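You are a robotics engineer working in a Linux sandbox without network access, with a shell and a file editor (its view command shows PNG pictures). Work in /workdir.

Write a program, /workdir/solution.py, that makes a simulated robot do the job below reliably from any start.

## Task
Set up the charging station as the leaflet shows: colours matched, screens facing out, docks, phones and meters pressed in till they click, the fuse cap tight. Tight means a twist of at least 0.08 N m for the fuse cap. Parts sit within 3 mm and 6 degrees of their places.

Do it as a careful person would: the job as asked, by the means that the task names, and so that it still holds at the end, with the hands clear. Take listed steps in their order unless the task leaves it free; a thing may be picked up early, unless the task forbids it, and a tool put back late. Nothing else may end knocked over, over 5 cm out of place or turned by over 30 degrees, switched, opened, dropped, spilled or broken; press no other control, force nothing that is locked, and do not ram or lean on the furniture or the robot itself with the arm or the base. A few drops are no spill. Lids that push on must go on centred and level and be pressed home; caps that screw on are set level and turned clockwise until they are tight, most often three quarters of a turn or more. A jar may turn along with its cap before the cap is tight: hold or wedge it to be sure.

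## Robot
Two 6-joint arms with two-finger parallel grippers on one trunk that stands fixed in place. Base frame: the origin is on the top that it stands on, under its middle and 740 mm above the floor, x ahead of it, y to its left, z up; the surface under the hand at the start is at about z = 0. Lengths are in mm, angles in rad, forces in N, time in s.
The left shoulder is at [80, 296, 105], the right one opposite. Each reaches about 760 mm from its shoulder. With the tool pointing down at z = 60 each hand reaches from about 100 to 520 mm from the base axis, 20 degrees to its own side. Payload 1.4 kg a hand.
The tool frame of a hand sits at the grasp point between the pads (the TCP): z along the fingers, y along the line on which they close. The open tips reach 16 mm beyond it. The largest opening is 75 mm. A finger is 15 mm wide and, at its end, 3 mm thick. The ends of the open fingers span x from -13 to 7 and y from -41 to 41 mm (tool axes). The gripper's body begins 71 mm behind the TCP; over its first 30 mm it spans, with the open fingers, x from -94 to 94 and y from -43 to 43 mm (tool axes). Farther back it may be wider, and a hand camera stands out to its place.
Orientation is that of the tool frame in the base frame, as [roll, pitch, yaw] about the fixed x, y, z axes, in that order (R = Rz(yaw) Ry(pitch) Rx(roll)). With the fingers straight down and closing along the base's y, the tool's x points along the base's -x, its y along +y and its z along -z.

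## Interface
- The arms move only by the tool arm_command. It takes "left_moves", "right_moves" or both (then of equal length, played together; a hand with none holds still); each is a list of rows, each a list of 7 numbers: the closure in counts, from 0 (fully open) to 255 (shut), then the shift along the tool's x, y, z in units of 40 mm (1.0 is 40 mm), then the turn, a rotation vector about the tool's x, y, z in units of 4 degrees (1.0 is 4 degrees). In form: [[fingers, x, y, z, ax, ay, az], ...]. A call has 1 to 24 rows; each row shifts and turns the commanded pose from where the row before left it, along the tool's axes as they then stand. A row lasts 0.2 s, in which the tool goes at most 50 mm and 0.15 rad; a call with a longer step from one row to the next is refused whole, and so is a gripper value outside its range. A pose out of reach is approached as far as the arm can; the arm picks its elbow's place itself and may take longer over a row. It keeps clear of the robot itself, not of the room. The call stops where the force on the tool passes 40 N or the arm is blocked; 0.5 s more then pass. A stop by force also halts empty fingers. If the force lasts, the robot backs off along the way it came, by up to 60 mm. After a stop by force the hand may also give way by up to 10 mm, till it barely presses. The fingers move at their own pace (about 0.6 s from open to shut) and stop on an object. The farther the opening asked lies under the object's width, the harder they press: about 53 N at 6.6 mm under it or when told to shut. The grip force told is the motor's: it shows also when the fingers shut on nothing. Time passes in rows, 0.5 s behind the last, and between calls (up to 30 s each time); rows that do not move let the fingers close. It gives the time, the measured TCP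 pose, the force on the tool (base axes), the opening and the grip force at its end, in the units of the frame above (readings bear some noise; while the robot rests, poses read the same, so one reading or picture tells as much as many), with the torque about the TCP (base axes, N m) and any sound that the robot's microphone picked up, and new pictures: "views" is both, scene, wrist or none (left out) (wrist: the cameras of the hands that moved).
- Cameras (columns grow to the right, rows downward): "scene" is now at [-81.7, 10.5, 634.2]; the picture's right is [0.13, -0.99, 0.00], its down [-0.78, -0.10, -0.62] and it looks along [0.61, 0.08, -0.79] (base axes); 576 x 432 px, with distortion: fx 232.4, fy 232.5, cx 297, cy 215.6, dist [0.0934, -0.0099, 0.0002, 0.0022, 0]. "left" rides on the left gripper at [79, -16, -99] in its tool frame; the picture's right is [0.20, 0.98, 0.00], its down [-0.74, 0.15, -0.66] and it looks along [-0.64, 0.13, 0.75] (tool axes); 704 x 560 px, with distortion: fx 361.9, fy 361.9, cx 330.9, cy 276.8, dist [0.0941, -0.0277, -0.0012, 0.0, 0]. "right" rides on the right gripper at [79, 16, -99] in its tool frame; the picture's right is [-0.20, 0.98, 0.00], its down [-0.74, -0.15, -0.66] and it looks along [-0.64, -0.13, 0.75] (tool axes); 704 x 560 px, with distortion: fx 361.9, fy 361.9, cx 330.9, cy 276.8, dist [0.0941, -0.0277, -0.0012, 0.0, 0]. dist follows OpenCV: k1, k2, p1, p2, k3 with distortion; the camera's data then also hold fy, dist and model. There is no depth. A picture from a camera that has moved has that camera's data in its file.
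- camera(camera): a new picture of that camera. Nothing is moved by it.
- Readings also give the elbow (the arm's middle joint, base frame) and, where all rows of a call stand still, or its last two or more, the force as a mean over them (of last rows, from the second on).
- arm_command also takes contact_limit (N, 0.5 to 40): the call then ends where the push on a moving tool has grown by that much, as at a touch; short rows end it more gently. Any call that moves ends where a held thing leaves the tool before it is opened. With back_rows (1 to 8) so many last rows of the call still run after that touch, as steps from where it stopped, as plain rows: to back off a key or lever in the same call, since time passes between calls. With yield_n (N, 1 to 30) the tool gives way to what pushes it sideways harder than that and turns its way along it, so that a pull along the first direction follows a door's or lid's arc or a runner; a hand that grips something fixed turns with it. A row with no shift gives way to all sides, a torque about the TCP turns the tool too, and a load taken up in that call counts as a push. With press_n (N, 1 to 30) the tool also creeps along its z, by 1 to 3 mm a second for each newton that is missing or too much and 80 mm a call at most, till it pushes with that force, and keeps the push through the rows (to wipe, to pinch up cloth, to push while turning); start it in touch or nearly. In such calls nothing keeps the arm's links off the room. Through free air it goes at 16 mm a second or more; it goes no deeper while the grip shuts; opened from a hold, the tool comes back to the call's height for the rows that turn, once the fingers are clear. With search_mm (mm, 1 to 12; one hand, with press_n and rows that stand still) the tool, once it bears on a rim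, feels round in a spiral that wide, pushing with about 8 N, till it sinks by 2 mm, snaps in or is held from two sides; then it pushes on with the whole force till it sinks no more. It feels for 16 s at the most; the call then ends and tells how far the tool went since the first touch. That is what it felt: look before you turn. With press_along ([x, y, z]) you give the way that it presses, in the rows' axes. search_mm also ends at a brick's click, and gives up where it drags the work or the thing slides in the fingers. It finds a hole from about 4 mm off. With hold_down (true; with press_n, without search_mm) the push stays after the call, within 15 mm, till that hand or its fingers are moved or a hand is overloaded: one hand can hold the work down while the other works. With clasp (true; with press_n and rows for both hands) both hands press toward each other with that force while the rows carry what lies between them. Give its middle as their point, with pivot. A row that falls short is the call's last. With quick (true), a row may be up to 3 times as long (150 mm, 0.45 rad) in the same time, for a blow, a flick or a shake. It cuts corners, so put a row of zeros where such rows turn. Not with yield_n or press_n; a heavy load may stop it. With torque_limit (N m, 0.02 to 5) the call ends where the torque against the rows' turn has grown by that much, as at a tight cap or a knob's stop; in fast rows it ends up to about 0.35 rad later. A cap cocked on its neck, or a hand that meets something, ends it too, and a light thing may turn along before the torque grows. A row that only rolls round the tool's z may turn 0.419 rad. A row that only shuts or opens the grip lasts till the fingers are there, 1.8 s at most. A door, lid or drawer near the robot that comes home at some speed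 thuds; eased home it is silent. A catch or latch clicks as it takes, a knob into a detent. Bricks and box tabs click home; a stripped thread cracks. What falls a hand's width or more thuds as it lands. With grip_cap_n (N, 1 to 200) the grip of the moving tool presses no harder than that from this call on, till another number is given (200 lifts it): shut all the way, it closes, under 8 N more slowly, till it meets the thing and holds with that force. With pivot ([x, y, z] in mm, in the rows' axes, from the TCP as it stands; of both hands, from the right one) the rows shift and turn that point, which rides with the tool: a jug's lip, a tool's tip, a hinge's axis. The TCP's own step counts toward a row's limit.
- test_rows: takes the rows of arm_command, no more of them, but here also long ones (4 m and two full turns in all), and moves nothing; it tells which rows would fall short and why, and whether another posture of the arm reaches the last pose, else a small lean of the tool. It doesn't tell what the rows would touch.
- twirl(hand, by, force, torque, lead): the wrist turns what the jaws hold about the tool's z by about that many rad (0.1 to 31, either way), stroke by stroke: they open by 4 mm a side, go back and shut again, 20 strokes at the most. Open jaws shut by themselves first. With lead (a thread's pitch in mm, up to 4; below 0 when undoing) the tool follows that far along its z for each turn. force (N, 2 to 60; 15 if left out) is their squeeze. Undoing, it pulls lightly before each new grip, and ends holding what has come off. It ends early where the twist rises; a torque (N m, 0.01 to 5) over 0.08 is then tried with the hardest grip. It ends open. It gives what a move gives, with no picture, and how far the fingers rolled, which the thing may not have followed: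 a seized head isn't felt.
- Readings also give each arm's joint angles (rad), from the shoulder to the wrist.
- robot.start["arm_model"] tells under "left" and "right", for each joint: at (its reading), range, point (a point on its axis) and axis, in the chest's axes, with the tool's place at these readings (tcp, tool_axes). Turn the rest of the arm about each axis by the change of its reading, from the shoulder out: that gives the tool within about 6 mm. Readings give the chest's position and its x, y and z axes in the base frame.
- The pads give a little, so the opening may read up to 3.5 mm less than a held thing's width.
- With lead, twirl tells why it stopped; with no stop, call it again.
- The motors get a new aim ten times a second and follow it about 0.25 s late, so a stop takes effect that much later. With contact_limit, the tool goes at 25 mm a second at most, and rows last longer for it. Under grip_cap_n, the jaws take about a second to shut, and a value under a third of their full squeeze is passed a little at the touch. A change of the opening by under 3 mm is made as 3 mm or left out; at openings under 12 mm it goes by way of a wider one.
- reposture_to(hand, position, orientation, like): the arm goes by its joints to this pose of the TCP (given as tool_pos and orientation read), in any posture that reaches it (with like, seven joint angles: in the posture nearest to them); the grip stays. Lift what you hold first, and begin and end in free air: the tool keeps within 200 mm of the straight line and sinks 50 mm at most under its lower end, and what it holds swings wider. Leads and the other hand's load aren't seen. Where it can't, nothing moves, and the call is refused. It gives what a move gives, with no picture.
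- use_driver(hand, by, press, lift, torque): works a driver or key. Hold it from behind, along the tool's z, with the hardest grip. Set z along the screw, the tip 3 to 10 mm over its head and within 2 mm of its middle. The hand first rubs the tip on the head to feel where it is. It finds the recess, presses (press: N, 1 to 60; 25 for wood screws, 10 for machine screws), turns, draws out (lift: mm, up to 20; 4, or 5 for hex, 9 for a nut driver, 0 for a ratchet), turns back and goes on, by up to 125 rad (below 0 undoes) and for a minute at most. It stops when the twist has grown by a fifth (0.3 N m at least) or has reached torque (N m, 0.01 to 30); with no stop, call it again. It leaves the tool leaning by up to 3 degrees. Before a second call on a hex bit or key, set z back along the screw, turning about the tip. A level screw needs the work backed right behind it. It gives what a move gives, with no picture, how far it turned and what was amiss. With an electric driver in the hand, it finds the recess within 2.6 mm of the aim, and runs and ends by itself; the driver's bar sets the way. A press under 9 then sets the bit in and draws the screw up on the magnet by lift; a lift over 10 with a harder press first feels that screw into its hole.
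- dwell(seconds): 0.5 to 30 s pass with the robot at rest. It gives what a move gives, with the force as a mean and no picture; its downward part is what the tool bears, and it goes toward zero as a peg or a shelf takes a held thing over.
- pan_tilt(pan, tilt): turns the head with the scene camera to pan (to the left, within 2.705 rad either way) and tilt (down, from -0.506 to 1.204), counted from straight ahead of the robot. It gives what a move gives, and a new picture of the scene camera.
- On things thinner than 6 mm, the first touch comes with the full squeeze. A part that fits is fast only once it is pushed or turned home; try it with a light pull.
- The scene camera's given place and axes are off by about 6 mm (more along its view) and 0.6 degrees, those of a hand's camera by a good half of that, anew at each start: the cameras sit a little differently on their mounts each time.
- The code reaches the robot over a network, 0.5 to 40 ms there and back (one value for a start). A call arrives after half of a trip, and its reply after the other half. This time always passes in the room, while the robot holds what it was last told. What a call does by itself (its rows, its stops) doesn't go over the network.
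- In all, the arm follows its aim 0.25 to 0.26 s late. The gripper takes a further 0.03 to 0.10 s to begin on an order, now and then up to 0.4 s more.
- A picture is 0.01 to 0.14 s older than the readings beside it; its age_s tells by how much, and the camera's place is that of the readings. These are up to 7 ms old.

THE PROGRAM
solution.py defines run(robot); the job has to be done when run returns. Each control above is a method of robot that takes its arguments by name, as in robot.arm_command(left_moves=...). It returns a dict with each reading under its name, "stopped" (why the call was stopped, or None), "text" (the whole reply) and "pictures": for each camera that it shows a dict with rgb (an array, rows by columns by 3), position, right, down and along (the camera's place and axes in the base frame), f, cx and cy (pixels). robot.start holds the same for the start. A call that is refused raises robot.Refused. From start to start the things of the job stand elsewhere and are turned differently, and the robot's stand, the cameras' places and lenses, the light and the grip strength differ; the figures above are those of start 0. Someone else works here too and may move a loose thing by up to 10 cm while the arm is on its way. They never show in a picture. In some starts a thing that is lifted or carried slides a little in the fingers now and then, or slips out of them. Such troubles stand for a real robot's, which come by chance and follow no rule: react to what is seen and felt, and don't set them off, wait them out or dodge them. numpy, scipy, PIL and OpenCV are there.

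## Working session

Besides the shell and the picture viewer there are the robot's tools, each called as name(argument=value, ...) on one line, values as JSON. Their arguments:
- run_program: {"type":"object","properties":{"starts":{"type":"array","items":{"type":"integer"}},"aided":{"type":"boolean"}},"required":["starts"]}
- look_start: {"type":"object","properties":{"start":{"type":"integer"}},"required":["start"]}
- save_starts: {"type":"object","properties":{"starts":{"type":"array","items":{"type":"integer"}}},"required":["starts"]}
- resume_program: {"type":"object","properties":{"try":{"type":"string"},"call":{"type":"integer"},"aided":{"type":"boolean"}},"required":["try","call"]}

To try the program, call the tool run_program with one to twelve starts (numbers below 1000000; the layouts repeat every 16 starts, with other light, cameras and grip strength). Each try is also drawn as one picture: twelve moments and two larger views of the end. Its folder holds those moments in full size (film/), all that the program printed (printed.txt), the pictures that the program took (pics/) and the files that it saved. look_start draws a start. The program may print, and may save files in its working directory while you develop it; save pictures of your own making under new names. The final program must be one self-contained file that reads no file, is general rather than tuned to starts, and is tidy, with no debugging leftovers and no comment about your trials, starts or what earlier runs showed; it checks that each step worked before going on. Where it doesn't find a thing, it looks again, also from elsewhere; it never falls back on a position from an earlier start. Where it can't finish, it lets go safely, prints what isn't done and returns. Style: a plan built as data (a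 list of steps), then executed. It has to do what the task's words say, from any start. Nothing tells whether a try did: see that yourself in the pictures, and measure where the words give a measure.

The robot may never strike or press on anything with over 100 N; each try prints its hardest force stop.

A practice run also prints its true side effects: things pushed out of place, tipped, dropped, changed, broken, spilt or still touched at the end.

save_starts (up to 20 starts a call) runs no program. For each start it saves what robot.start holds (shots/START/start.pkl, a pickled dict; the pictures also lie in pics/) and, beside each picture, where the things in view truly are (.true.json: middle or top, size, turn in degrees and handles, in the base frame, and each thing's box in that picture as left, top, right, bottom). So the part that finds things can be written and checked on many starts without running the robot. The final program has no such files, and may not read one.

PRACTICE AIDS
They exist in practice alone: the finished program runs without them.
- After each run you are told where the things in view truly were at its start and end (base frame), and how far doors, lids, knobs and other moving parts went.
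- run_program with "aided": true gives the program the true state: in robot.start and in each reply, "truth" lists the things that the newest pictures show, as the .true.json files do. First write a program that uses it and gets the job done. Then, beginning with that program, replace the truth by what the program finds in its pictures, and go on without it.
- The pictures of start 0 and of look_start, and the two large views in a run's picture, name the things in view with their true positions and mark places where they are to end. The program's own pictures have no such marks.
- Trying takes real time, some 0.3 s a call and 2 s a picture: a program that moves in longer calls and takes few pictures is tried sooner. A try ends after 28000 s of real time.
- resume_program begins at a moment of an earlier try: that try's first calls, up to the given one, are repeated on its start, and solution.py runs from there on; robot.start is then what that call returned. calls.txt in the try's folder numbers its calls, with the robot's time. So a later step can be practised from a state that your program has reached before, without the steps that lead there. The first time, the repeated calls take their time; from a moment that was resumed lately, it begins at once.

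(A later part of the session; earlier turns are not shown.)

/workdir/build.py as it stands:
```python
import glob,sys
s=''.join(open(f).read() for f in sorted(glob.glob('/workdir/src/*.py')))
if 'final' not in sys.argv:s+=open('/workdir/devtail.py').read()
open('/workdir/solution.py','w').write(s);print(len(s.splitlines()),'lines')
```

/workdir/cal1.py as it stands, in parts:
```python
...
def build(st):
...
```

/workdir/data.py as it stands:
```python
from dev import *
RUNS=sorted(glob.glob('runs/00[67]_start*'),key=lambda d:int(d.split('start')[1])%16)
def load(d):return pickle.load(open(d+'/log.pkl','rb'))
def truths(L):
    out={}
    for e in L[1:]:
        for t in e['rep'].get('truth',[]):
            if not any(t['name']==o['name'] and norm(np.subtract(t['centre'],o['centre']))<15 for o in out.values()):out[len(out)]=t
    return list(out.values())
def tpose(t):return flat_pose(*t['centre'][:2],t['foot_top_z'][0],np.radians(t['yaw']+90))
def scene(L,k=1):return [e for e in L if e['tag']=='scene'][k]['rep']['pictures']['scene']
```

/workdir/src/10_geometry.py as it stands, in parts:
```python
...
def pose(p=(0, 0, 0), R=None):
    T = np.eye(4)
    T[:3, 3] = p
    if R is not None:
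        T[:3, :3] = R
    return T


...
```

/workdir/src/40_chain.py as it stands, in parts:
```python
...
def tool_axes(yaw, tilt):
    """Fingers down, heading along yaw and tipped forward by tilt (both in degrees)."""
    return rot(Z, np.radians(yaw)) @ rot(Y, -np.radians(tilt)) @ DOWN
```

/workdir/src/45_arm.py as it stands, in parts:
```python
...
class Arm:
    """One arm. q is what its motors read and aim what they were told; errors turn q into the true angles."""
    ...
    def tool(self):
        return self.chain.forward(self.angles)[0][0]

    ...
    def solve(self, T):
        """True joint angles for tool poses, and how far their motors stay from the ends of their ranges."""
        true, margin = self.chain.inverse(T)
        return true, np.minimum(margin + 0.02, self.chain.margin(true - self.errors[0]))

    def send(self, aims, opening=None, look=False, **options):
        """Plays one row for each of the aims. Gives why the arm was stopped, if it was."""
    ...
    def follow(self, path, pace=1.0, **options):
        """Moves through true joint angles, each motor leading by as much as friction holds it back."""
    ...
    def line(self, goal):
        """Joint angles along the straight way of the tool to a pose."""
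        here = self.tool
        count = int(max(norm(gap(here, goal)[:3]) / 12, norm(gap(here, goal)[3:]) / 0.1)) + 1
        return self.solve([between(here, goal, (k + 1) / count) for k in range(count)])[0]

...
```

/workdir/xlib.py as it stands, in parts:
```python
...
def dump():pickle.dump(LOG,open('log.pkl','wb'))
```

run_program(starts=[0,1,2,5], aided=true)

```text
start 0: the program ran to its end; ended at 63 s after 35 calls; force stops 0; side effects: none; picture: runs/008_start0/film.png
truly, at the start (base frame, mm): back rest middle [362.0, -293.0, 51.0], turned -93.0 degrees; back rest middle [406.0, -296.0, 51.0], turned -93.0 degrees; back rest middle [450.0, -298.0, 51.0], turned -93.0 degrees; back rest middle [493.0, -300.0, 51.0], turned -93.0 degrees; red dock middle [384.0, -199.0, 15.0], turned -26.0 degrees; red phone middle [417.0, 358.0, 70.0], turned -116.0 degrees; plug-in meter middle [265.0, 40.0, 41.0], turned -94.0 degrees; yellow dock middle [280.0, 263.0, 15.0], turned 63.0 degrees; yellow phone middle [511.0, 312.0, 70.0], turned -116.0 degrees; plug-in meter middle [261.0, -8.0, 41.0], turned -94.0 degrees; green dock middle [298.0, 149.0, 15.0], turned -87.0 degrees; green phone middle [371.0, 381.0, 70.0], turned -116.0 degrees; plug-in meter middle [258.0, -56.0, 41.0], turned -94.0 degrees; blue dock middle [200.0, 181.0, 14.0], turned 139.0 degrees; blue phone middle [464.0, 335.0, 70.0], turned -116.0 degrees; plug-in meter middle [254.0, -104.0, 41.0], turned -94.0 degrees
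truly, at the end (base frame, mm): back rest middle [458.0, -74.0, 59.0], turned -90.0 degrees; back rest middle [406.0, -296.0, 51.0], turned -93.0 degrees; back rest middle [450.0, -298.0, 51.0], turned -93.0 degrees; back rest middle [494.0, -300.0, 51.0], turned -93.0 degrees; red dock middle [384.0, -199.0, 15.0], turned -26.0 degrees; red phone middle [417.0, 358.0, 70.0], turned -116.0 degrees; plug-in meter middle [265.0, 40.0, 41.0], turned -94.0 degrees; yellow dock middle [280.0, 263.0, 15.0], turned 63.0 degrees; yellow phone middle [511.0, 312.0, 70.0], turned -116.0 degrees; plug-in meter middle [261.0, -8.0, 41.0], turned -94.0 degrees; green dock middle [298.0, 149.0, 15.0], turned -87.0 degrees; green phone middle [371.0, 381.0, 70.0], turned -116.0 degrees; plug-in meter middle [258.0, -56.0, 41.0], turned -94.0 degrees; blue dock middle [200.0, 181.0, 14.0], turned 139.0 degrees; blue phone middle [464.0, 335.0, 70.0], turned -116.0 degrees; plug-in meter middle [254.0, -104.0, 41.0], turned -94.0 degrees
                                           ~~~~~~~~~~^^^^^^^^^^^^^^^^^^^^^^^^^^^^^^^^^^^^^^^^^^^
  File "<string>", line 10, in experiment
  File "solution.py", line 1697, in install
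    self.pick(part, legs[0][0])
    ~~~~~~~~~^^^^^^^^^^^^^^^^^^
  File "solution.py", line 1610, in pick
    raise Trouble(f"the {part.name} is not where it was")
<run_path>.Trouble: the back rest is not where it was

clock 63 calls 35 cpu 13

start 1: the program ran to its end; ended at 143 s after 112 calls; force stops 0; side effects: none; picture: runs/008_start1/film.png
truly, at the start (base frame, mm): back rest middle [374.0, -277.0, 51.0], turned -103.0 degrees; back rest middle [417.0, -286.0, 51.0], turned -103.0 degrees; back rest middle [460.0, -296.0, 51.0], turned -103.0 degrees; back rest middle [503.0, -306.0, 51.0], turned -103.0 degrees; red dock middle [316.0, 146.0, 15.0], turned -64.0 degrees; red phone middle [418.0, 257.0, 70.0], turned -93.0 degrees; plug-in meter middle [290.0, -149.0, 41.0], turned -86.0 degrees; yellow dock middle [382.0, 362.0, 15.0], turned -93.0 degrees; yellow phone middle [522.0, 252.0, 70.0], turned -93.0 degrees; plug-in meter middle [293.0, -197.0, 41.0], turned -86.0 degrees; green dock middle [128.0, 36.0, 13.0], turned -55.0 degrees; green phone middle [366.0, 260.0, 70.0], turned -93.0 degrees; plug-in meter middle [296.0, -245.0, 41.0], turned -86.0 degrees; blue dock middle [210.0, 80.0, 15.0], turned -118.0 degrees; blue phone middle [470.0, 255.0, 70.0], turned -93.0 degrees; plug-in meter middle [299.0, -293.0, 41.0], turned -86.0 degrees
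truly, at the end (base frame, mm): back rest middle [374.0, -277.0, 51.0], turned -103.0 degrees; back rest middle [417.0, -286.0, 51.0], turned -103.0 degrees; back rest middle [460.0, -296.0, 51.0], turned -103.0 degrees; back rest middle [503.0, -306.0, 51.0], turned -103.0 degrees; red dock middle [440.0, 110.0, 41.0], turned -90.0 degrees; red phone middle [418.0, 257.0, 70.0], turned -93.0 degrees; plug-in meter middle [290.0, -149.0, 41.0], turned -86.0 degrees; yellow dock middle [382.0, 362.0, 15.0], turned -93.0 degrees; yellow phone middle [522.0, 252.0, 70.0], turned -93.0 degrees; plug-in meter middle [293.0, -197.0, 41.0], turned -86.0 degrees; green dock middle [128.0, 36.0, 13.0], turned -55.0 degrees; green phone middle [450.0, 110.0, 110.0], turned -90.0 degrees; plug-in meter middle [296.0, -245.0, 41.0], turned -86.0 degrees; blue dock middle [210.0, 80.0, 15.0], turned -118.0 degrees; blue phone middle [470.0, 255.0, 70.0], turned -93.0 degrees; plug-in meter middle [299.0, -293.0, 41.0], turned -86.0 degrees
clock 143 calls 112 cpu 11

start 2: the program ran to its end; ended at 61 s after 37 calls; force stops 0; side effects: soak fuse is still touched; picture: runs/008_start2/film.png
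truly, at the start (base frame, mm): back rest middle [341.0, -222.0, 51.0], turned -105.0 degrees; back rest middle [384.0, -233.0, 51.0], turned -105.0 degrees; back rest middle [426.0, -244.0, 51.0], turned -105.0 degrees; back rest middle [469.0, -255.0, 51.0], turned -105.0 degrees; fuse middle [211.0, -220.0, 24.0], turned -77.0 degrees; red dock middle [275.0, -136.0, 15.0], turned -139.0 degrees; red phone middle [432.0, 392.0, 70.0], turned -78.0 degrees; plug-in meter middle [167.0, -33.0, 41.0], turned -77.0 degrees; yellow dock middle [317.0, 302.0, 15.0], turned -75.0 degrees; yellow phone middle [533.0, 414.0, 70.0], turned -78.0 degrees; plug-in meter middle [178.0, -80.0, 41.0], turned -77.0 degrees; green dock middle [159.0, 158.0, 15.0], turned -7.0 degrees; green phone middle [381.0, 381.0, 70.0], turned -78.0 degrees; plug-in meter middle [189.0, -126.0, 41.0], turned -77.0 degrees; blue dock middle [99.0, 143.0, 13.0], turned 158.0 degrees; blue phone middle [482.0, 403.0, 70.0], turned -78.0 degrees
truly, at the end (base frame, mm): back rest middle [341.0, -222.0, 51.0], turned -105.0 degrees; back rest middle [384.0, -233.0, 51.0], turned -105.0 degrees; back rest middle [426.0, -244.0, 51.0], turned -105.0 degrees; back rest middle [469.0, -255.0, 51.0], turned -105.0 degrees; fuse middle [390.0, -88.0, 49.0], turned -30.0 degrees; red dock middle [275.0, -136.0, 15.0], turned -139.0 degrees; red phone middle [432.0, 392.0, 70.0], turned -78.0 degrees; plug-in meter middle [167.0, -33.0, 41.0], turned -77.0 degrees; yellow dock middle [317.0, 302.0, 15.0], turned -75.0 degrees; yellow phone middle [533.0, 414.0, 70.0], turned -78.0 degrees; plug-in meter middle [178.0, -80.0, 41.0], turned -77.0 degrees; green dock middle [159.0, 158.0, 15.0],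 turned -7.0 degrees; green phone middle [381.0, 381.0, 70.0], turned -78.0 degrees; plug-in meter middle [189.0, -127.0, 41.0], turned -77.0 degrees; blue dock middle [99.0, 143.0, 13.0], turned 158.0 degrees; blue phone middle [482.0, 403.0, 70.0], turned -78.0 degrees
1.5:
       ~~~~~~~~~~~~^^^^^^^^^^^
  File "solution.py", line 1739, in new
    r=old(self,*a,**k);after(self,r,*a,**k);return r
  File "solution.py", line 1640, in look_at
    self.check_held(view)
    ~~~~~~~~~~~~~~~^^^^^^
  File "solution.py", line 1626, in check_held
    raise Trouble(f"the {view.arm.held.name} does not show in the hand")
<run_path>.Trouble: the fuse does not show in the hand

clock 61 calls 37 cpu 9

start 5: the program ran to its end; ended at 144 s after 120 calls; force stops 0; side effects: soak meter is still touched; picture: runs/008_start5/film.png
truly, at the start (base frame, mm): back rest middle [419.0, -289.0, 51.0], turned -88.0 degrees; back rest middle [463.0, -288.0, 51.0], turned -88.0 degrees; back rest middle [507.0, -286.0, 51.0], turned -88.0 degrees; back rest middle [551.0, -285.0, 51.0], turned -88.0 degrees; red dock middle [157.0, 0.0, 13.0], turned 86.0 degrees; red phone middle [432.0, 302.0, 70.0], turned -92.0 degrees; plug-in meter middle [319.0, -106.0, 41.0], turned -112.0 degrees; yellow dock middle [121.0, 197.0, 13.0], turned 54.0 degrees; yellow phone middle [535.0, 299.0, 70.0], turned -92.0 degrees; plug-in meter middle [301.0, -150.0, 41.0], turned -112.0 degrees; green dock middle [312.0, 180.0, 15.0], turned -134.0 degrees; green phone middle [379.0, 303.0, 70.0], turned -92.0 degrees; plug-in meter middle [282.0, -195.0, 41.0], turned -112.0 degrees; blue dock middle [243.0, 160.0, 15.0], turned -82.0 degrees; blue phone middle [483.0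, 300.0, 70.0], turned -92.0 degrees; plug-in meter middle [264.0, -239.0, 41.0], turned -112.0 degrees
truly, at the end (base frame, mm): back rest middle [419.0, -289.0, 51.0], turned -88.0 degrees; back rest middle [463.0, -288.0, 51.0], turned -88.0 degrees; back rest middle [507.0, -286.0, 51.0], turned -88.0 degrees; back rest middle [551.0, -285.0, 51.0], turned -88.0 degrees; red dock middle [157.0, 0.0, 13.0], turned 86.0 degrees; red phone middle [432.0, 302.0, 70.0], turned -92.0 degrees; plug-in meter middle [387.0, 158.0, 67.0], turned -90.0 degrees; yellow dock middle [121.0, 197.0, 13.0], turned 54.0 degrees; yellow phone middle [535.0, 299.0, 70.0], turned -92.0 degrees; plug-in meter middle [301.0, -150.0, 41.0], turned -112.0 degrees; green dock middle [312.0, 180.0, 15.0], turned -134.0 degrees; green phone middle [379.0, 303.0, 70.0], turned -92.0 degrees; blue dock middle [243.0, 160.0, 15.0], turned -82.0 degrees; blue phone middle [483.0, 300.0, 70.0], turned -92.0 degrees; fuse cap middle [432.0, -219.0, 12.0], turned -63.0 degrees; phone holder middle [457.0, 301.0, 17.0], turned -92.0 degrees
periment
  File "solution.py", line 1698, in install
    self.place(legs[0][0].arm, legs[0][1])
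    ~~~~~~~~~~^^^^^^^^^^^^^^^^^^^^^^^^^^^^
  File "solution.py", line 1659, in place
    self.insert(arm, seat)
    ~~~~~~~~~~~^^^^^^^^^^^
  File "solution.py", line 1674, in insert
    raise Trouble(f"the {arm.held.name} did not go into its hole")
<run_path>.Trouble: the meter did not go into its hole

clock 144 calls 120 cpu 10
```

```bash
cd /workdir && cut -c1-190 runs/008_start1/log.txt | sed -n '/STEP/,$p' | head -150
```

```text
  26.9 #8 STEP red dock
  30.4 #9     move r 1.0 err [-0.26  0.22 -1.43] dq [-1. -5.  8. -4. -1.  3.] lag [ -5.  -3.   5.  17. -12.   7.] 
  33.3 #10     move l 1.0 err [0.01 1.45 0.01] dq [ -6.  -2.   1.   2.  -5. -10.] lag [ 11.  15.  11. -14.  13.  16.] 
  33.3 #10    fit station ok 425 0.92 [-0.79  0.37  1.38  0.04 -0.04 -0.02]
  33.3 #10    fit red dock ok 107 0.93 [ 3.09 -1.31 -0.37 -0.12 -0.11 -3.18]
  33.3 #10 ROUTE red dock [313.87 150.11   0.95] 27 [('left', 't28 z20 w40', array([437.66, 116.89]))]
  36.0 #11     move l 1.0 err [-2.87 -1.04 -1.82] dq [ 7. -0.  6. -0. -2.  2.] lag [ -7.  15. -17. -14.  16.  14.] 
  36.0 #11    fit station ok 255 0.95 [-0.62 -0.93  0.27  0.04 -0.21 -0.12]
  36.0 #11    fit red dock ok 146 0.90 [-0.15  0.38 -0.11 -0.1  -0.17  0.12]
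  37.7 #12     move l 0.3 err [ 0.21 -0.14  0.83] dq [ 1.  2. -6.  7.  2.  2.] lag [ -8.  13.  17. -21.  14.   2.] 
  37.7 #12    fit station NO 117 0.92 [-0.34 -0.77  0.32 -0.02 -0.17 -0.1 ]
  37.7 #12    fit red dock ok 162 0.86 [-0.58 -0.1   0.24 -0.1   0.05 -0.02]
  38.8 #13     move l 0.25 err [-0.24  1.63 -1.2 ] dq [-0.  3.  2.  1.  7.  5.] lag [ -8.  11.  15. -22.  -9. -10.] 
  39.7 #14     move l 0.25 err [ 2.13 -1.49  1.14] dq [-1.  2. -7. -3. -0. -2.] lag [  1.  -9.  -8. -19.  -8.  -7.] 
  40.6 #15     move l 0.25 err [-2.13  1.12 -1.36] dq [ 2.  1.  3.  4.  0. -4.] lag [ -2. -11.  12.   7.   2.  10.] 
  41.6 #16     move l 0.25 err [ 0.46 -0.01 -0.84] dq [-0.  1.  3. -7.  1. -1.] lag [ -3. -11. -18. -12.   2.  11.] 
  43.0 #17     fingers 0 39.2 52.6
  44.2 #18     move l 0.15 err [-1.31 -0.2  -3.01] dq [ 3.  6.  6. -7. -1. -2.] lag [ -1. -17. -21.  18.   4.   4.] 
  44.2 #18    held True 147 0.83 [ 1.33 -2.61  2.02 -0.42 -0.32  0.3 ] sd [0.25 0.14 0.13 0.25 0.36 0.43]
  44.2 #18    fit station ok 149 0.93 [-1.34 -1.52  0.83  0.19 -0.31 -0.37]
  45.5 #19     move l 0.3 err [-0.73  0.37  0.97] dq [ 0.  3. -8. 13. -0.  0.] lag [  3. -20. -12.   5.   3.  -0.] 
  48.5 #20     move l 0.7 err [-2.01 -1.08 -0.6 ] dq [ 4. -4.  8. -3. -1.  6.] lag [ -6.  16. -22. -12.  -7. -12.] 
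  48.5 #20    held True 147 0.88 [-0.24 -0.15  0.15 -0.23  0.01 -0.41] sd [0.24 0.12 0.12 0.25 0.36 0.38]
  48.5 #20    fit station ok 607 0.98 [-0.63 -0.11 -2.59  0.26  0.11  0.39]
  48.5 #20   miss [-1.59 -2.26 28.2  -0.52 -0.21 -1.01] depth 8 F [-3.6  2.1 -0.7]
  49.8 #21     move l 0.25 err [-2.    0.68 -2.51] dq [ 1. -0.  9. -4. -2. -9.] lag [-6. 17.  4. -9. 16. 15.] 
  50.8 #22     move l 0.25 err [ 0.18  0.09 -0.49] dq [ 1. -1.  4. -4.  5. 10.] lag [ -7.  -0. -23.  14.  11.   5.] 
  50.8 #23    held True 149 0.85 [-0.21 -0.11  0.02 -0.05 -0.14 -0.37] sd [0.26 0.14 0.13 0.26 0.39 0.44]
  50.8 #23    fit station ok 593 1.00 [-0.56 -0.63  0.54 -0.03 -0.14 -0.02]
  50.8 #23   miss [ 0.21  0.58 12.87 -0.02 -0.26  0.27] depth 8 F [-2.5  0.6 -0.9]
  51.9 #24     move l 0.25 err [-0.72 -0.86  0.15] dq [ 3. -1.  1.  1.  2.  1.] lag [ -2.  17.  -7. -12.  -9. -11.] 
  52.8 #25     move l 0.25 err [-0.5  -0.25  0.07] dq [ 2. -1.  1.  1.  1.  0.] lag [ -4.  18.  -7.  -1. -10. -11.] 
  53.8 #26     move l 0.25 err [-0.67  0.3  -2.21] dq [-0.  5.  1.  1. -1.  1.] lag [-4. 13. -7. -1. -9. -2.] 
  54.7 #27     move l 0.25 err [ 0.68 -2.18  0.48] dq [ 5.  5. -8.  2.  3.  2.] lag [ -3. -22. -13.  -2.  10. -12.] 
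  54.7 #28    held True 148 0.85 [-0.29 -0.16  0.15 -0.26  0.14 -0.39] sd [0.29 0.18 0.14 0.28 0.38 0.5 ]
  54.7 #28    fit station ok 593 1.00 [-1.69 -1.77 -0.61  0.06  0.01 -0.16]
  54.7 #28   miss [ 1.45 -0.64 12.19 -0.16 -0.07 -0.32] depth 8 F [-0.5 -0.3 -1.6]
  55.8 #29     move l 0.25 err [-0.61 -1.47  0.66] dq [ 5.  0. -3.  3.  3. -1.] lag [  3. -22.  11. -13.  10.   9.] 
  56.8 #30     move l 0.25 err [-1.17 -1.28 -1.23] dq [ 4.  1.  3. -2.  0. -1.] lag [ -7.  -4.   8. -11.  -8.  -1.] 
  57.7 #31     move l 0.25 err [-0.23 -0.34 -0.73] dq [ 1.  1.  2. -3.  1. -1.] lag [ -8. -20. -19.  13.   1.  -0.] 
  58.7 #32     move l 0.25 err [-0.67  0.05 -1.22] dq [ 2.  1.  3. -2.  2. -1.] lag [-10.  -3. -22.  15.  -0.   9.] 
  58.7 #33    held True 108 0.80 [-0.16  0.27  0.03  0.38 -0.09  0.54] sd [0.25 0.2  0.11 0.25 0.41 0.78]
  58.7 #33    fit station ok 567 1.00 [ 2.1   2.32 -0.6   0.25 -0.13  0.35]
  58.7 #33   miss [-2.38 -2.31  8.72  0.31  0.13  0.08] depth 8 F [-0.6  0.3 -1.4]
  59.8 #34     move l 0.25 err [ 0.38  0.86 -0.65] dq [-0.  2. -0.  0.  5.  2.] lag [-10. -22.  -3. -12. -13. -13.] 
  60.7 #35     move l 0.25 err [-0.48 -1.07 -0.16] dq [-0.  1. -1.  0. -8. -3.] lag [ -2. -23.  -4.  -1.  -5. -10.] 
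  61.7 #36     move l 0.25 err [-0.6  -1.17 -0.55] dq [ 2.  1.  0. -1. -3. -3.] lag [-4. -3. -5.  0. 14. 11.] 
  62.6 #37     move l 0.25 err [-0.15  1.   -0.05] dq [ 1.  0. -0.  3.  8.  3.] lag [ -7. -20.  -3.   8.   6.   9.] 
  62.6 #38    held True 148 0.85 [ 0.22 -0.27 -0.05 -0.52  0.11 -0.43] sd [0.26 0.15 0.13 0.27 0.38 0.43]
  62.6 #38    fit station ok 583 1.00 [-1.09 -0.51  0.01 -0.    0.07 -0.08]
  62.6 #38   miss [ 0.82  1.28  9.92 -0.12 -0.05 -0.07] depth 8 F [ 1.3  0.6 -1.1]
  63.7 #39     move l 0.25 err [-0.05 -0.37 -0.55] dq [-0. -1.  4. -5. -2. -1.] lag [  5.  16. -20.  15.  11.  10.] 
  64.7 #40     move l 0.25 err [ 0.25 -0.18  2.05] dq [-1. -1. -7.  7. -1.  0.] lag [  0.  -2. -13.   7.  13.  10.] 
  65.6 #41     move l 0.25 err [0.56 0.62 1.99] dq [-0. -1. -7.  8.  4.  0.] lag [ -1.  15.  15. -19.   8.  -1.] 
  66.6 #42     move l 0.25 err [-0.87  1.21 -0.28] dq [ 0. -2.  4.  1.  3. -1.] lag [ -1.  -1.  12. -19. -11.   1.] 
  66.6 #43    held True 151 0.85 [-0.31 -0.19  0.13 -0.27  0.17 -0.43] sd [0.23 0.16 0.11 0.26 0.34 0.46]
  66.6 #43    fit station ok 564 1.00 [ 0.02 -0.33  0.43 -0.05 -0.11 -0.05]
  66.6 #43   miss [-1.44  1.35  9.39  0.05  0.29 -0.36] depth 8 F [ 1.4 -1.  -0.4]
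  67.7 #44     move l 0.25 err [ 0.69 -0.22  1.69] dq [-2. -2. -3.  1. -5. -5.] lag [  7.  16. -11.  -5.  14.  15.] 
  68.6 #45     move l 0.25 err [ 0.37 -0.6   1.27] dq [ 3. -2. -1. -0.  7.  6.] lag [  4.  19.  11. -15.   7.   9.] 
  69.6 #46     move l 0.25 err [ 0.52 -0.08  1.03] dq [ 2. -2. -1. -0.  5.  3.] lag [ -8.  20.  -1.  -4. -13. -14.] 
  70.5 #47     move l 0.25 err [0.46 0.08 0.89] dq [ 1. -1. -1.  0.  5.  2.] lag [ -9.  22.  -1.  -4. -17. -16.] 
  70.5 #48    held True 148 0.85 [ 0.26  0.15 -0.12  0.36 -0.15  0.23] sd [0.29 0.17 0.14 0.29 0.37 0.48]
  70.5 #48    fit station ok 593 1.00 [-0.16  0.19 -0.74  0.02  0.07  0.06]
  70.5 #48   miss [ 0.84 -0.05 11.4   0.44 -0.47  0.33] depth 8 F [-1.1  0.5  0.2]
  72.2 #49     move l 0.05 err [ 0.25 -0.51  0.32] dq [-0.  2. -5.  3. -4. -6.] lag [ -8.  19.  16. -19. -13. -10.] 
  73.6 #50     move l 0.08 err [ 0.5  -0.45  2.15] dq [ -0.   1. -10.  10.  -3.  -5.] lag [ -1.  18.  26. -29.  11.  15.] 
  73.6 #51    held True 94 0.76 [-0.3  -0.07  0.15 -0.18  0.06 -0.2 ] sd [0.32 0.29 0.14 0.36 0.42 0.89]
  73.6 #51    fit station ok 561 0.99 [ 0.06 -0.14 -0.36  0.03 -0.06  0.03]
  73.6 #51   miss [-0.02 -0.46  1.43 -0.16  0.19 -0.51] depth 8 F [-1.  -0.4  5.8]
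  75.3 #52     press 5 [-1.13 -1.81  0.72] F [ 0.1  0.2 10.1] 
  76.8 #53     press 10 [-2.38 -1.98 -0.87] F [-0.9  1.6 14.5] 
  78.4 #54     press 15 [-4.07 -1.48 -2.05] F [-0.5  1.  18.5] 
  79.9 #55     press 20 [-5.97 -0.06 -4.91] F [ 1.4  0.7 23.2] 
  81.5 #56     press 25 [-7.57  0.07 -9.84] F [ 0.2  2.2 26. ] 
  83.0 #57     press 0 [-1.28 -2.02  0.85] F [-1.9  1.6 -0.8] 
  83.0 #58    held True 92 0.75 [-0.03 -0.13  0.02 -0.17  0.05 -0.24] sd [0.34 0.29 0.14 0.37 0.42 0.9 ]
  83.0 #58    fit station ok 558 1.00 [-1.96 -1.38 -0.63  0.06  0.14 -0.23]
  83.0 #58   miss [-0.04 -0.69  1.41 -0.78 -0.34 -0.75] depth 8 F [-1.9  1.6 -0.8]
  84.1 #59     fingers 50.2 50.2 0.2
  85.9 #60     move l 0.25 err [-1.49  1.5  -3.72] dq [ -2.  -3.  18. -12.  -0.  -1.] lag [  0. -17. -30.  21.  -1.   0.] 
  85.9 #60    fit station ok 505 1.00 [-0.1  -0.23  0.87  0.05 -0.15 -0.07]
  85.9 #60    fit red dock ok 98 0.86 [ 0.74 -0.16  0.59 -0.19 -0.11  0.32]
  85.9 #60 STEP green phone
  85.9 #60 ROUTE green phone [363.57 264.68   8.15] -1 [('left', 't28 z102 w58', array([448.04, 117.35]))]
  88.5 #61     move l 1.0 err [0.62 1.61 2.06] dq [ -8.  -3.  -4.   0.  -7. -10.] lag [  1. -15.  14. -16.  -3.  -2.] 
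  88.5 #61    fit station ok 124 0.97 [ 1.13  2.15 -3.34  0.31  0.38  0.09]
  88.5 #61    fit phone rack ok 20 1.00 [-0.09  0.05  0.7   0.06  0.02 -0.6 ]
  88.5 #61    fit red phone ok 111 1.00 [ 0.76 -0.95 -0.5  -0.62 -1.27  0.05]
  88.5 #61    fit yellow phone ok 60 1.00 [ 0.27  0.02  0.25  0.14 -1.38 -0.1 ]
  88.5 #61    fit blue phone ok 81 1.00 [ 0.7  -0.65 -0.14 -0.32 -1.06 -0.05]
  88.5 #61    fit green phone ok 311 1.00 [-2.88  0.14 -0.15 -0.01  0.06 -0.05]
  90.7 #62     move l 0.3 err [-0.44  0.08 -2.25] dq [ 1.  4.  4. -2.  2. -4.] lag [ -3.  11.  10. -14.  -1.  -2.] 
  90.7 #62    fit station ok 137 0.90 [-0.6   1.16 -1.99  0.26  0.15 -0.03]
  90.7 #62    fit green phone ok 420 0.98 [-0.45 -0.2  -0.44 -0.02  0.38 -0.19]
  91.8 #63     move l 0.25 err [ 0.87 -0.07  1.59] dq [ 0. -0. -5.  1.  0. -2.] lag [ -4.  -0.  16. -16.  -6.  13.] 
  92.8 #64     move l 0.25 err [-0.54  0.13 -0.81] dq [ 0. -1.  4. -2.  0. -2.] lag [  0.  -0.  12. -13.   0.  15.] 
  93.7 #65     move l 0.25 err [-0.26 -0.04 -0.96] dq [-0. -0.  4. -3.  0.  2.] lag [  1.  15. -22.  19.   1.  13.] 
  94.6 #66     move l 0.25 err [-1.56  0.26 -0.41] dq [-0. -1.  1.  5.  0.  2.] lag [  1.   0. -23.  14.   0.  -7.] 
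  96.1 #67     fingers 0 57.5 53.4
  98.0 #68     move l 0.15 err [-4.83  0.79 -2.87] dq [-1.  3.  4. 10.  0.  0.] lag [  1.  12. -27.   5.   0.   4.] 
  98.0 #68    held True 489 0.92 [ 0.33 -0.36  0.38 -0.28  0.14 -0.08] sd [0.07 0.07 0.08 0.06 0.08 0.14]
  98.0 #68    fit station ok 134 0.83 [ 0.47  0.18 -0.25  0.09 -0.01 -0.04]
  99.5 #69     move l 0.3 err [-2.23  0.05 -3.12] dq [ 0.  4.  6.  0. -0.  0.] lag [  0.  10. -29.   9.   1.   4.] 
 102.3 #70     move l 0.7 err [-1.84  0.31  0.27] dq [-2. -2. -0.  5. -6. -2.] lag [  7.  14. -22.   4.  14.  14.] 
 102.3 #70    held True 489 0.90 [ 0.23  0.18 -0.11  0.1  -0.06 -0.03] sd [0.07 0.08 0.08 0.06 0.08 0.14]
 102.3 #70    fit station NO 46 0.96 [ 0.28  0.18 -0.93  0.06  0.07 -0.02]
 102.3 #70    fit red dock ok 45 0.91 [ 0.25 -0.09 -0.41 -0.04 -0.    0.48]
 102.3 #70   miss [-1.57  1.6  24.02  0.24  0.3  -0.31] depth 6.4 F [-2.8  2.7 -3.7]
 103.6 #71     move l 0.25 err [-3.36  2.83 -4.27] dq [-0. 12. -5. 15.  3.  1.] lag [  7. -29.  17. -29.  11.  14.] 
 104.7 #72     move l 0.25 err [-2.09  1.96 -3.53] dq [-1. -0. 12. -2.  2.  1.] lag [  2. -28.   5. -21.  -9.  13.] 
 105.7 #73     move l 0.25 err [-2.28 -0.23 -2.46] dq [-2.  1.  6.  0. -8.  0.] lag [  2.  -6. -29.   7.  -1.  -5.] 
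 106.6 #74     move l 0.25 err [-0.53 -1.07  0.01] dq [ 1.  0. -1.  1. -2.  2.] lag [  4.  -5. -22.  -8.  13.   3.] 
 106.6 #75    held True 489 0.82 [-0.07  0.03  0.01  0.03  0.03 -0.11] sd [0.07 0.08 0.08 0.06 0.08 0.14]
 106.6 #75    fit station NO 66 0.97 [ 0.39  0.03 -0.81  0.05  0.05 -0.01]
 106.6 #75    fit red dock ok 28 1.00 [-0.24 -0.47  0.45 -0.05  0.45  0.53]
 106.6 #75   miss [-0.64 -0.67 12.09 -0.01  0.01 -0.23] depth 6.4 F [-2.4  0.9 -3.8]
 107.8 #76     move l 0.25 err [-1.4   0.31 -0.67] dq [ 1.  1.  0.  4. -0. -1.] lag [ -4. -24.   8. -24.  13.  14.] 
 108.7 #77     move l 0.25 err [-1.52 -1.2  -0.88] dq [ 4.  1.  1.  2. -1.  0.] lag [ -2.  -6.  -7. -25.   5.   4.] 
 109.6 #78     move l 0.25 err [ 1.44 -0.82  1.96] dq [-0.  1. -8.  1. -0. -1.] lag [ -3. -24. -15. -25.  13.   6.] 
 110.6 #79     move l 0.25 err [-1.66 -0.51 -3.77] dq [ 2.  1. 12. -7. -2. -1.] lag [ -1.  -5.  -4. -16.   6.   5.] 
 110.6 #80    held True 488 0.83 [ 0.    0.    0.03  0.01 -0.03  0.04] sd [0.07 0.08 0.08 0.06 0.08 0.13]
 110.6 #80    fit station NO 82 1.00 [-0.08  0.35 -1.34  0.12  0.11 -0.12]
 110.6 #80    fit red dock ok 24 0.96 [-0.12 -0.37 -0.5  -0.93  0.44  0.36]
 110.6 #80   miss [-1.67 -0.37  6.02  0.24  0.27 -0.2 ] depth 6.4 F [ 1.  -0.7 -0.6]
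 111.7 #81     move l 0.25 err [-1.14  0.31 -1.76] dq [ 2.  1.  4. -0.  2.  0.] lag [ -5. -25. -26.   8.  -5.   4.] 
 112.7 #82     move l 0.25 err [-0.62 -0.46 -0.71] dq [ 2.  1.  0.  0.  0. -0.] lag [ -6. -26. -23.  -7.  -6.   6.] 
 113.6 #83     move l 0.25 err [-0.61 -0.02 -0.8 ] dq [ 1.  1.  0.  1.  1. -0.] lag [ -8. -27. -10.  -7.   3.   5.] 
 114.5 #84     move l 0.25 err [-0.28  0.01 -0.63] dq [ 1.  1.  1. -0.  2.  1.] lag [ -9. -28. -11. -19.  -6.   4.] 
 114.5 #85    held True 489 0.81 [ 0.07  0.02 -0.08  0.01  0.04  0.05] sd [0.07 0.08 0.08 0.06 0.08 0.13]
 114.5 #85    fit station NO 77 1.00 [ 0.65  1.24 -0.66  0.2   0.03  0.06]
 114.5 #85    fit red dock ok 23 1.00 [ 0.54  0.9  -0.   -0.13  0.22  0.52]
 114.5 #85   miss [-0.71 -0.81  7.62  0.06  0.11 -0.1 ] depth 6.4 F [ 0.2 -0.3 -2.2]
 115.7 #86     move l 0.25 err [-0.08  0.73 -0.48] dq [-1.  2. -1.  2.  1. -0.] lag [ -8. -30. -10.  -8.   3.   6.] 
 116.6 #87     move l 0.25 err [0.11 0.26 0.77] dq [-0. -3.  1. -1.  0. -1.] lag [  5. -27.   1. -18.   4.   5.] 
 117.6 #88     move l 0.25 err [ 0.34  0.35 -0.1 ] dq [-1. -1.  3. -3.  0. -1.] lag [  0.  15. -25.  -4.   4.   5.] 
 118.5 #89     move l 0.25 err [-0.52  1.02 -1.48] dq [-2.  2.  1.  1. -0. -0.] lag [  1.  12. -24.   6.   5.   5.] 
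 118.5 #90    held True 488 0.82 [-0.01  0.02  0.03  0.02 -0.01 -0.08] sd [0.07 0.08 0.08 0.06 0.08 0.13]
 118.5 #90    fit station NO 71 1.00 [ 0.54  1.1  -1.51  0.18  0.11  0.06]
 118.5 #90    fit red dock ok 22 0.95 [ 0.27  0.57 -0.63 -0.4   0.26  0.34]
 118.5 #90   miss [-0.67  0.49  7.31  0.12  0.21 -0.06] depth 6.4 F [-3.8  2.1 -3. ]
 119.8 #91     move l 0.25 err [0.14 0.49 0.6 ] dq [-1.  2. -5.  5.  1.  3.] lag [  0. -28.  -4. -24.   3.  11.] 
 120.7 #92     move l 0.25 err [ 0.36 -1.33  0.9 ] dq [ 2.  2. -6.  3.  0.  5.] lag [  3. -30.   8. -26.   4.  -9.] 
 121.7 #93     move l 0.25 err [-0.45 -0.2  -0.99] dq [ 1. -5. 11. -8. -0.  1.] lag [ -7. -25.  -3. -16.   4.  -9.] 
 122.6 #94     move l 0.25 err [-2.34 -0.07 -2.22] dq [3. 1. 6. 1. 0. 1.] lag [ -3.  12. -17.   5.   3. -10.] 
 122.6 #95    held True 488 0.84 [-0.02  0.01  0.03  0.01 -0.01 -0.09] sd [0.07 0.08 0.08 0.06 0.08 0.13]
 122.6 #95    fit station NO 78 1.00 [-0.67 -0.53 -0.6   0.05  0.08 -0.21]
 122.6 #95    fit red dock ok 24 0.96 [-0.25 -1.   -0.28 -0.12  0.13 -0.01]
 122.6 #95   miss [-2.17  0.79  6.3   0.31  0.34 -0.13] depth 6.4 F [-2.7  1.6 -2.8]
 123.7 #96     move l 0.25 err [-1.47  0.66 -1.26] dq [ 0. -0.  4.  1.  0.  2.] lag [ -5.  -6. -21. -20.  -5.  12.] 
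```

```bash
cd /workdir && cut -c1-190 runs/008_start1/log.txt | tail -22; echo; grep -v move runs/008_start5/log.txt | cut -c1-170 | sed -n '/STEP/,$p' | grep -E "miss|ROUTE|TEXT|fingers" | head -40; tail -22 runs/008_start0/log.txt | cut -c1-170|head -12; grep -E "held|miss|ROUTE" runs/008_start2/log.txt | cut -c1-170; ls runs/008_start*/dbg
```

```text
 126.6 #100   miss [-2.74  1.3   7.75  0.27  0.43  0.13] depth 6.4 F [-2.3  0.1 -2.8]
 128.3 #101     move l 0.05 err [-0.37  0.24  0.91] dq [  0.   5. -12.  11.   1.   1.] lag [ -5. -31.  11. -29.  -5.  -8.] 
 129.7 #102     move l 0.08 err [-1.09  0.03  1.08] dq [ 2. -1. -4.  6.  0. -1.] lag [ -1. -30.  14. -29.  -6.  -7.] 
 129.7 #103    held True 488 0.80 [ 0.09 -0.04  0.01 -0.03 -0.05  0.15] sd [0.07 0.08 0.08 0.06 0.08 0.14]
 129.7 #103    fit station NO 95 1.00 [-0.77  0.12 -0.41  0.11  0.11 -0.12]
 129.7 #103    fit red dock ok 24 1.00 [-0.36 -0.08 -0.2  -0.03  0.07 -0.06]
 129.7 #103   miss [-0.63  0.06  0.22  0.05 -0.03  0.05] depth 6.4 F [ 2.7 -1.9  1.2]
 131.4 #104     press 5 [-1.   -0.26 -1.43] F [-2.2  0.2  3.8] 
 132.9 #105     press 10 [-2.39 -0.33 -2.81] F [-1.9  0.4  9.3] 
 134.5 #106    TEXT arm_command None ['heard: snap']
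 134.5 #106     press 15 [-4.61 -0.56 -5.23] F [-0.9  0.2 17.4] 
 136.0 #107     press 20 [-6.46  1.52 -7.95] F [-0.7 -0.7 21. ] 
 137.6 #108     press 25 [ -7.73   1.72 -12.92] F [ 2.4 -2.2 25.8] 
 139.1 #109     press 0 [-1.04 -1.04 -1.39] F [-0.5  0.1 -2.7] 
 139.1 #110    held True 458 0.81 [-0.21  0.01  0.04 -0.01  0.13  0.03] sd [0.07 0.08 0.08 0.07 0.08 0.15]
 139.1 #110    fit station NO 100 1.00 [-1.3  -0.68 -0.7   0.04  0.17 -0.24]
 139.1 #110    fit red dock ok 22 0.95 [-0.88 -1.25 -1.03 -0.37 -0.05 -0.21]
 139.1 #110   miss [-0.47 -0.05 -0.68  0.29  0.12  0.05] depth 6.4 F [-0.5  0.1 -2.7]
 140.2 #111     fingers 68.5 68.6 0.0
 142.7 #112     move l 0.25 err [ 2.33 -0.36  4.25] dq [ -2. -13.   7. -19.   0.  -1.] lag [  1.  25. -28.  22.   4.   4.] 
 142.7 #112    fit station NO 9 1.00 [ 0.37 -0.48  0.3  -0.07 -0.06  0.01]
 142.7 #112    fit green phone ok 314 0.99 [ 0.61 -0.75 -1.28  0.16  0.04 -0.34]

  28.0 #8 ROUTE meter [ 318.03 -107.72    9.98] -23 [('right', 't44 z48 w24', array([385.68, 157.98]))]
  35.9 #12     fingers 0 23.0 56.3
  42.9 #15   miss [-4.05  0.46 30.93 -0.01  0.25  0.27] depth 12 F [-1.6 -2.2  0.3]
  47.8 #20   miss [ 2.39  2.85 26.57  1.21 -0.67 -0.11] depth 12 F [-2.2 -3.4 -2. ]
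  52.1 #25   miss [ 2.79  0.79 11.89  0.02 -2.3  -0.21] depth 12 F [2.8 5.  0.7]
  57.4 #30   miss [-1.48 -2.78 11.72 -1.03  0.36  0.33] depth 12 F [-1.5 -1.5  3. ]
  62.1 #35   miss [-1.03  3.18 19.64  0.95  0.99  0.35] depth 12 F [-0.2 -1.7 -0.1]
  67.0 #40   miss [-1.16  0.61 10.78  0.04  0.04  0.1 ] depth 12 F [1.6 3.7 1.6]
  71.1 #45   miss [ 0.08 -2.   11.69 -0.3   0.93 -0.55] depth 12 F [ 0.5 -0.7 -0.1]
  78.1 #48   miss [ 2.9   0.14 11.57  0.33 -1.6  -0.13] depth 12 F [0.7 4.3 4.3]
  83.2 #53   miss [-0.32 -0.66 11.99 -0.46  1.11 -0.07] depth 12 F [2.  2.9 0.3]
  87.7 #58   miss [-0.76  1.32 18.7   0.11  1.8   0.54] depth 12 F [ 0.1 -1.4 -0.9]
  92.2 #63   miss [-0.03 -0.26 13.31 -0.22  1.13 -0.06] depth 12 F [1.9 3.2 0.8]
  97.6 #66   miss [ 1.79  0.76 11.13  0.55 -1.33 -0.03] depth 12 F [1.7 4.4 4.2]
 102.2 #71   miss [ 0.67 -0.46 13.7  -0.44  0.14  0.13] depth 12 F [ 1.   0.6 -0.7]
 106.2 #76   miss [ 1.05  1.18 19.23  0.43 -0.32 -0.2 ] depth 12 F [-0.3  0.9 -1.3]
 110.4 #81   miss [-0.5   0.47 13.99 -0.19  0.15  0.29] depth 12 F [-0.7  0.3 -1.2]
 114.5 #86   miss [-0.35  0.28 12.94 -0.18  0.26  0.18] depth 12 F [-0.3  0.3 -2. ]
 118.7 #89   miss [ 1.55 -0.02 11.12  0.32 -0.58 -0.05] depth 12 F [0.3 4.1 3.8]
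 121.1 #92   miss [-0.48 -0.52 17.18 -0.09  0.05  0.13] depth 12 F [-1.4 -5.3 -1.3]
 125.0 #97   miss [ 0.29  0.41 15.69  0.06 -0.34 -0.04] depth 12 F [-0.4  0.3  0.4]
 128.9 #102   miss [ 1.92  3.05 22.56  0.94 -0.43 -0.2 ] depth 12 F [-0.2 -0.3 -0.8]
 133.1 #107   miss [-0.36 -0.97 12.77 -0.27  0.78  0.05] depth 12 F [ 0.9  1.4 -0.4]
 137.2 #112   miss [ 1.52 -1.82 11.24 -0.29  0.14 -0.12] depth 12 F [-0.3  1.  -1.8]
 141.1 #117   miss [ 1.41 -2.51 11.53 -0.49 -0.3  -0.09] depth 12 F [1.3 5.2 0.8]
 144.1 #120   miss [ 1.21 -1.29 11.04  0.45 -0.17 -0.11] depth 12 F [0.8 4.  4.8]
  60.4 #34 STEP back rest
  60.4 #34 ROUTE back rest [ 408.3  -297.62    7.46] -3 [('right', 't28 z68 w50', array([464.1 ,   2.23]))]
  63.2 #35     move r 1.0 err [-0.59 -0.45  2.36] dq [ -2. -10.   3.  -1.  -1.  -2.] lag [ -5. -19.  14. -16.  -7.  -8.] 
  63.2 #35    fit station NO 80 0.89 [-0.49 -1.23 -3.82 -0.2   0.66  0.05]
  63.2 #35    fit rest rack NO 64 0.80 [-1.14 -0.89 -0.53 -0.12  0.25 -0.22]
  63.2 #35    fit rest rack NO 93 0.52 [-0.64  0.01  0.14  0.04 -0.18 -0.01]
  63.2 #35    fit rest rack NO 90 0.44 [-25.36  -3.7    3.35  -0.12   0.42  -7.1 ]
  63.2 #35    fit rest rack NO 93 0.09 [13.02 21.51 -0.51 -0.02 -0.21  6.83]
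  63.2 #35    fit rest rack NO 33 0.09 [ 0.85 17.65 -0.25 -0.14  0.06  3.62]
  63.2 #35    fit rest rack NO 93 0.52 [-0.64  0.01  0.14  0.04 -0.18 -0.01]
  63.2 #35 Traceback (most recent call last):
  File "solution.py", line 1774, in run
  27.9 #8 ROUTE fuse [ 218.48 -222.74    7.17] 14 [('right', 't16 z27 w6', array([396.01, -88.16]))]
  38.2 #13    held True 16 0.88 [ 3.54 -0.86  2.19 -0.38 -2.71 -0.25] sd [1.6  0.79 2.4  2.13 5.16 2.81]
  42.7 #15    held True 15 0.93 [ 0.15 -0.23 -0.07 -0.13 -0.24 -0.05] sd [0.75 0.36 0.92 1.05 1.66 1.48]
  42.7 #15   miss [ 0.71  0.62 34.12  0.18 -0.91  0.01] depth 12.5 F [-2.7 -1.3 -0.9]
  46.0 #19    held True 16 0.75 [-0.29  0.22 -0.18  0.31  0.16 -0.05] sd [0.76 0.37 0.92 1.06 1.69 1.47]
  46.0 #19   miss [ 0.88 -0.32 18.39  0.2   0.14  0.03] depth 12.5 F [-2.  -1.8 -1.4]
  50.0 #24    held True 16 0.81 [-0.18  0.12  0.22  0.31  0.08 -0.01] sd [0.75 0.36 0.9  1.03 1.66 1.47]
  50.0 #24   miss [-0.45  1.14 17.04  0.34  0.1   0.04] depth 12.5 F [ 0.1 -0.7 -1.6]
  54.0 #29    held True 16 0.94 [-0.18  0.01  0.23  0.11  0.22 -0.  ] sd [0.75 0.37 0.92 1.08 1.68 1.47]
  54.0 #29   miss [-0.91  0.41 14.17  0.19  0.38  0.03] depth 12.5 F [-0.8 -1.5 -1.1]
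  57.9 #34    held True 16 0.81 [-0.19  0.16  0.19  0.28  0.2   0.  ] sd [0.76 0.37 0.89 1.04 1.68 1.47]
  57.9 #34   miss [-0.17  0.1  15.98  0.19  0.11 -0.01] depth 12.5 F [2.3 1.6 1.2]
  61.0 #37    held False 0 0.00 [0. 0. 0. 0. 0. 0.] sd [5.08 1.85 4.01 2.86 7.75 2.95]
    self.check_held(view)
  File "solution.py", line 1626, in check_held
    raise Trouble(f"the {view.arm.held.name} does not show in the hand")
runs/008_start0/dbg:
0003.jpg
0004.jpg
0005.jpg
0007.jpg
0008.jpg
0009.jpg
0010.jpg
0016.jpg
0018.jpg
0021.jpg
0026.jpg
0029.jpg
0032.jpg
0034.jpg
0035.jpg

runs/008_start1/dbg:
0003.jpg
0004.jpg
0005.jpg
0007.jpg
0008.jpg
0010.jpg
0011.jpg
0012.jpg
0018.jpg
0020.jpg
0023.jpg
0028.jpg
0033.jpg
0038.jpg
0043.jpg
0048.jpg
0051.jpg
0058.jpg
0060.jpg
0061.jpg
0062.jpg
0068.jpg
0070.jpg
0075.jpg
0080.jpg
0085.jpg
0090.jpg
0095.jpg
0100.jpg
0103.jpg
0110.jpg
0112.jpg

runs/008_start2/dbg:
0003.jpg
0004.jpg
0005.jpg
0007.jpg
0008.jpg
0009.jpg
0010.jpg
0013.jpg
0015.jpg
0019.jpg
0024.jpg
0029.jpg
0034.jpg
0037.jpg

runs/008_start5/dbg:
0003.jpg
0004.jpg
0005.jpg
0007.jpg
0008.jpg
0009.jpg
0010.jpg
0013.jpg
0015.jpg
0020.jpg
0025.jpg
0030.jpg
0035.jpg
0040.jpg
0045.jpg
0048.jpg
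0053.jpg
0058.jpg
0063.jpg
0066.jpg
0071.jpg
0076.jpg
0081.jpg
0086.jpg
0089.jpg
0092.jpg
0097.jpg
0102.jpg
0107.jpg
0112.jpg
0117.jpg
0120.jpg
```

```bash
cd /workdir
cat > exp.py <<'E'
def experiment(robot,n):
    a=Arm(robot,'right' if n%2 else 'left');y=-60 if n%2 else 150
    a.follow(np.r_[a.line(pose(a.tool[:3,3]+(-10,0,75),tool_axes(0,25)))])
    a.follow(a.solve(pose((400,y,170),tool_axes(0,30)))[0])
    R=[]
    def go(tag,aims,**k):
        a.send(np.array(aims),**k);R.append((tag,a.aim.copy(),a.q.copy(),a.force.copy(),a.reply['clock']))
    c=a.q.copy();one=np.ones(6)
    # all joints together, small steps
    sg=np.array([1,1,-1,1,1,1.])
    go('pre',np.linspace(a.aim,c+.04*sg,5))
    for d in [2]*5+[-2]*35+[2]*35:go('all',[a.aim+d*sg/1000])
    for k in range(4):go('wait',[a.aim]*5)
    if n<2:
      for j in range(6):
        e=np.eye(6)[j];go('centre',np.linspace(a.aim,a.q,3));go('pre',np.linspace(a.aim,a.aim+.04*e,5))
        for d in [1]*8+[-5]*5+[-2]*12:go('j%d'%j,[a.aim+d*e/1000])
    else:
      rng=np.random.default_rng(n)
      for k in range(90):
        d=rng.normal(0,1,6)*rng.choice([.004,.015,.04]);rows=rng.choice([1,3,6])
        go('rand%d'%rows,np.linspace(a.aim,c+.5*(a.aim-c)+d if k%3==0 else a.aim+d,rows+1)[1:])
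      for k in range(12):
        t=c+rng.normal(0,.02,6);amp=np.array([8,26,22,20,16,16])/1000*rng.choice([1.,1.5])
        go('pre',np.linspace(a.aim,t,3));go('dither',[t+amp*sg*s*(-1)**i for i,s in enumerate(np.linspace(1.2,0,11)) for _ in range(2)])
    pickle.dump(R,open('R.pkl','wb'))
E
python build.py
```

```text
1778 lines
```

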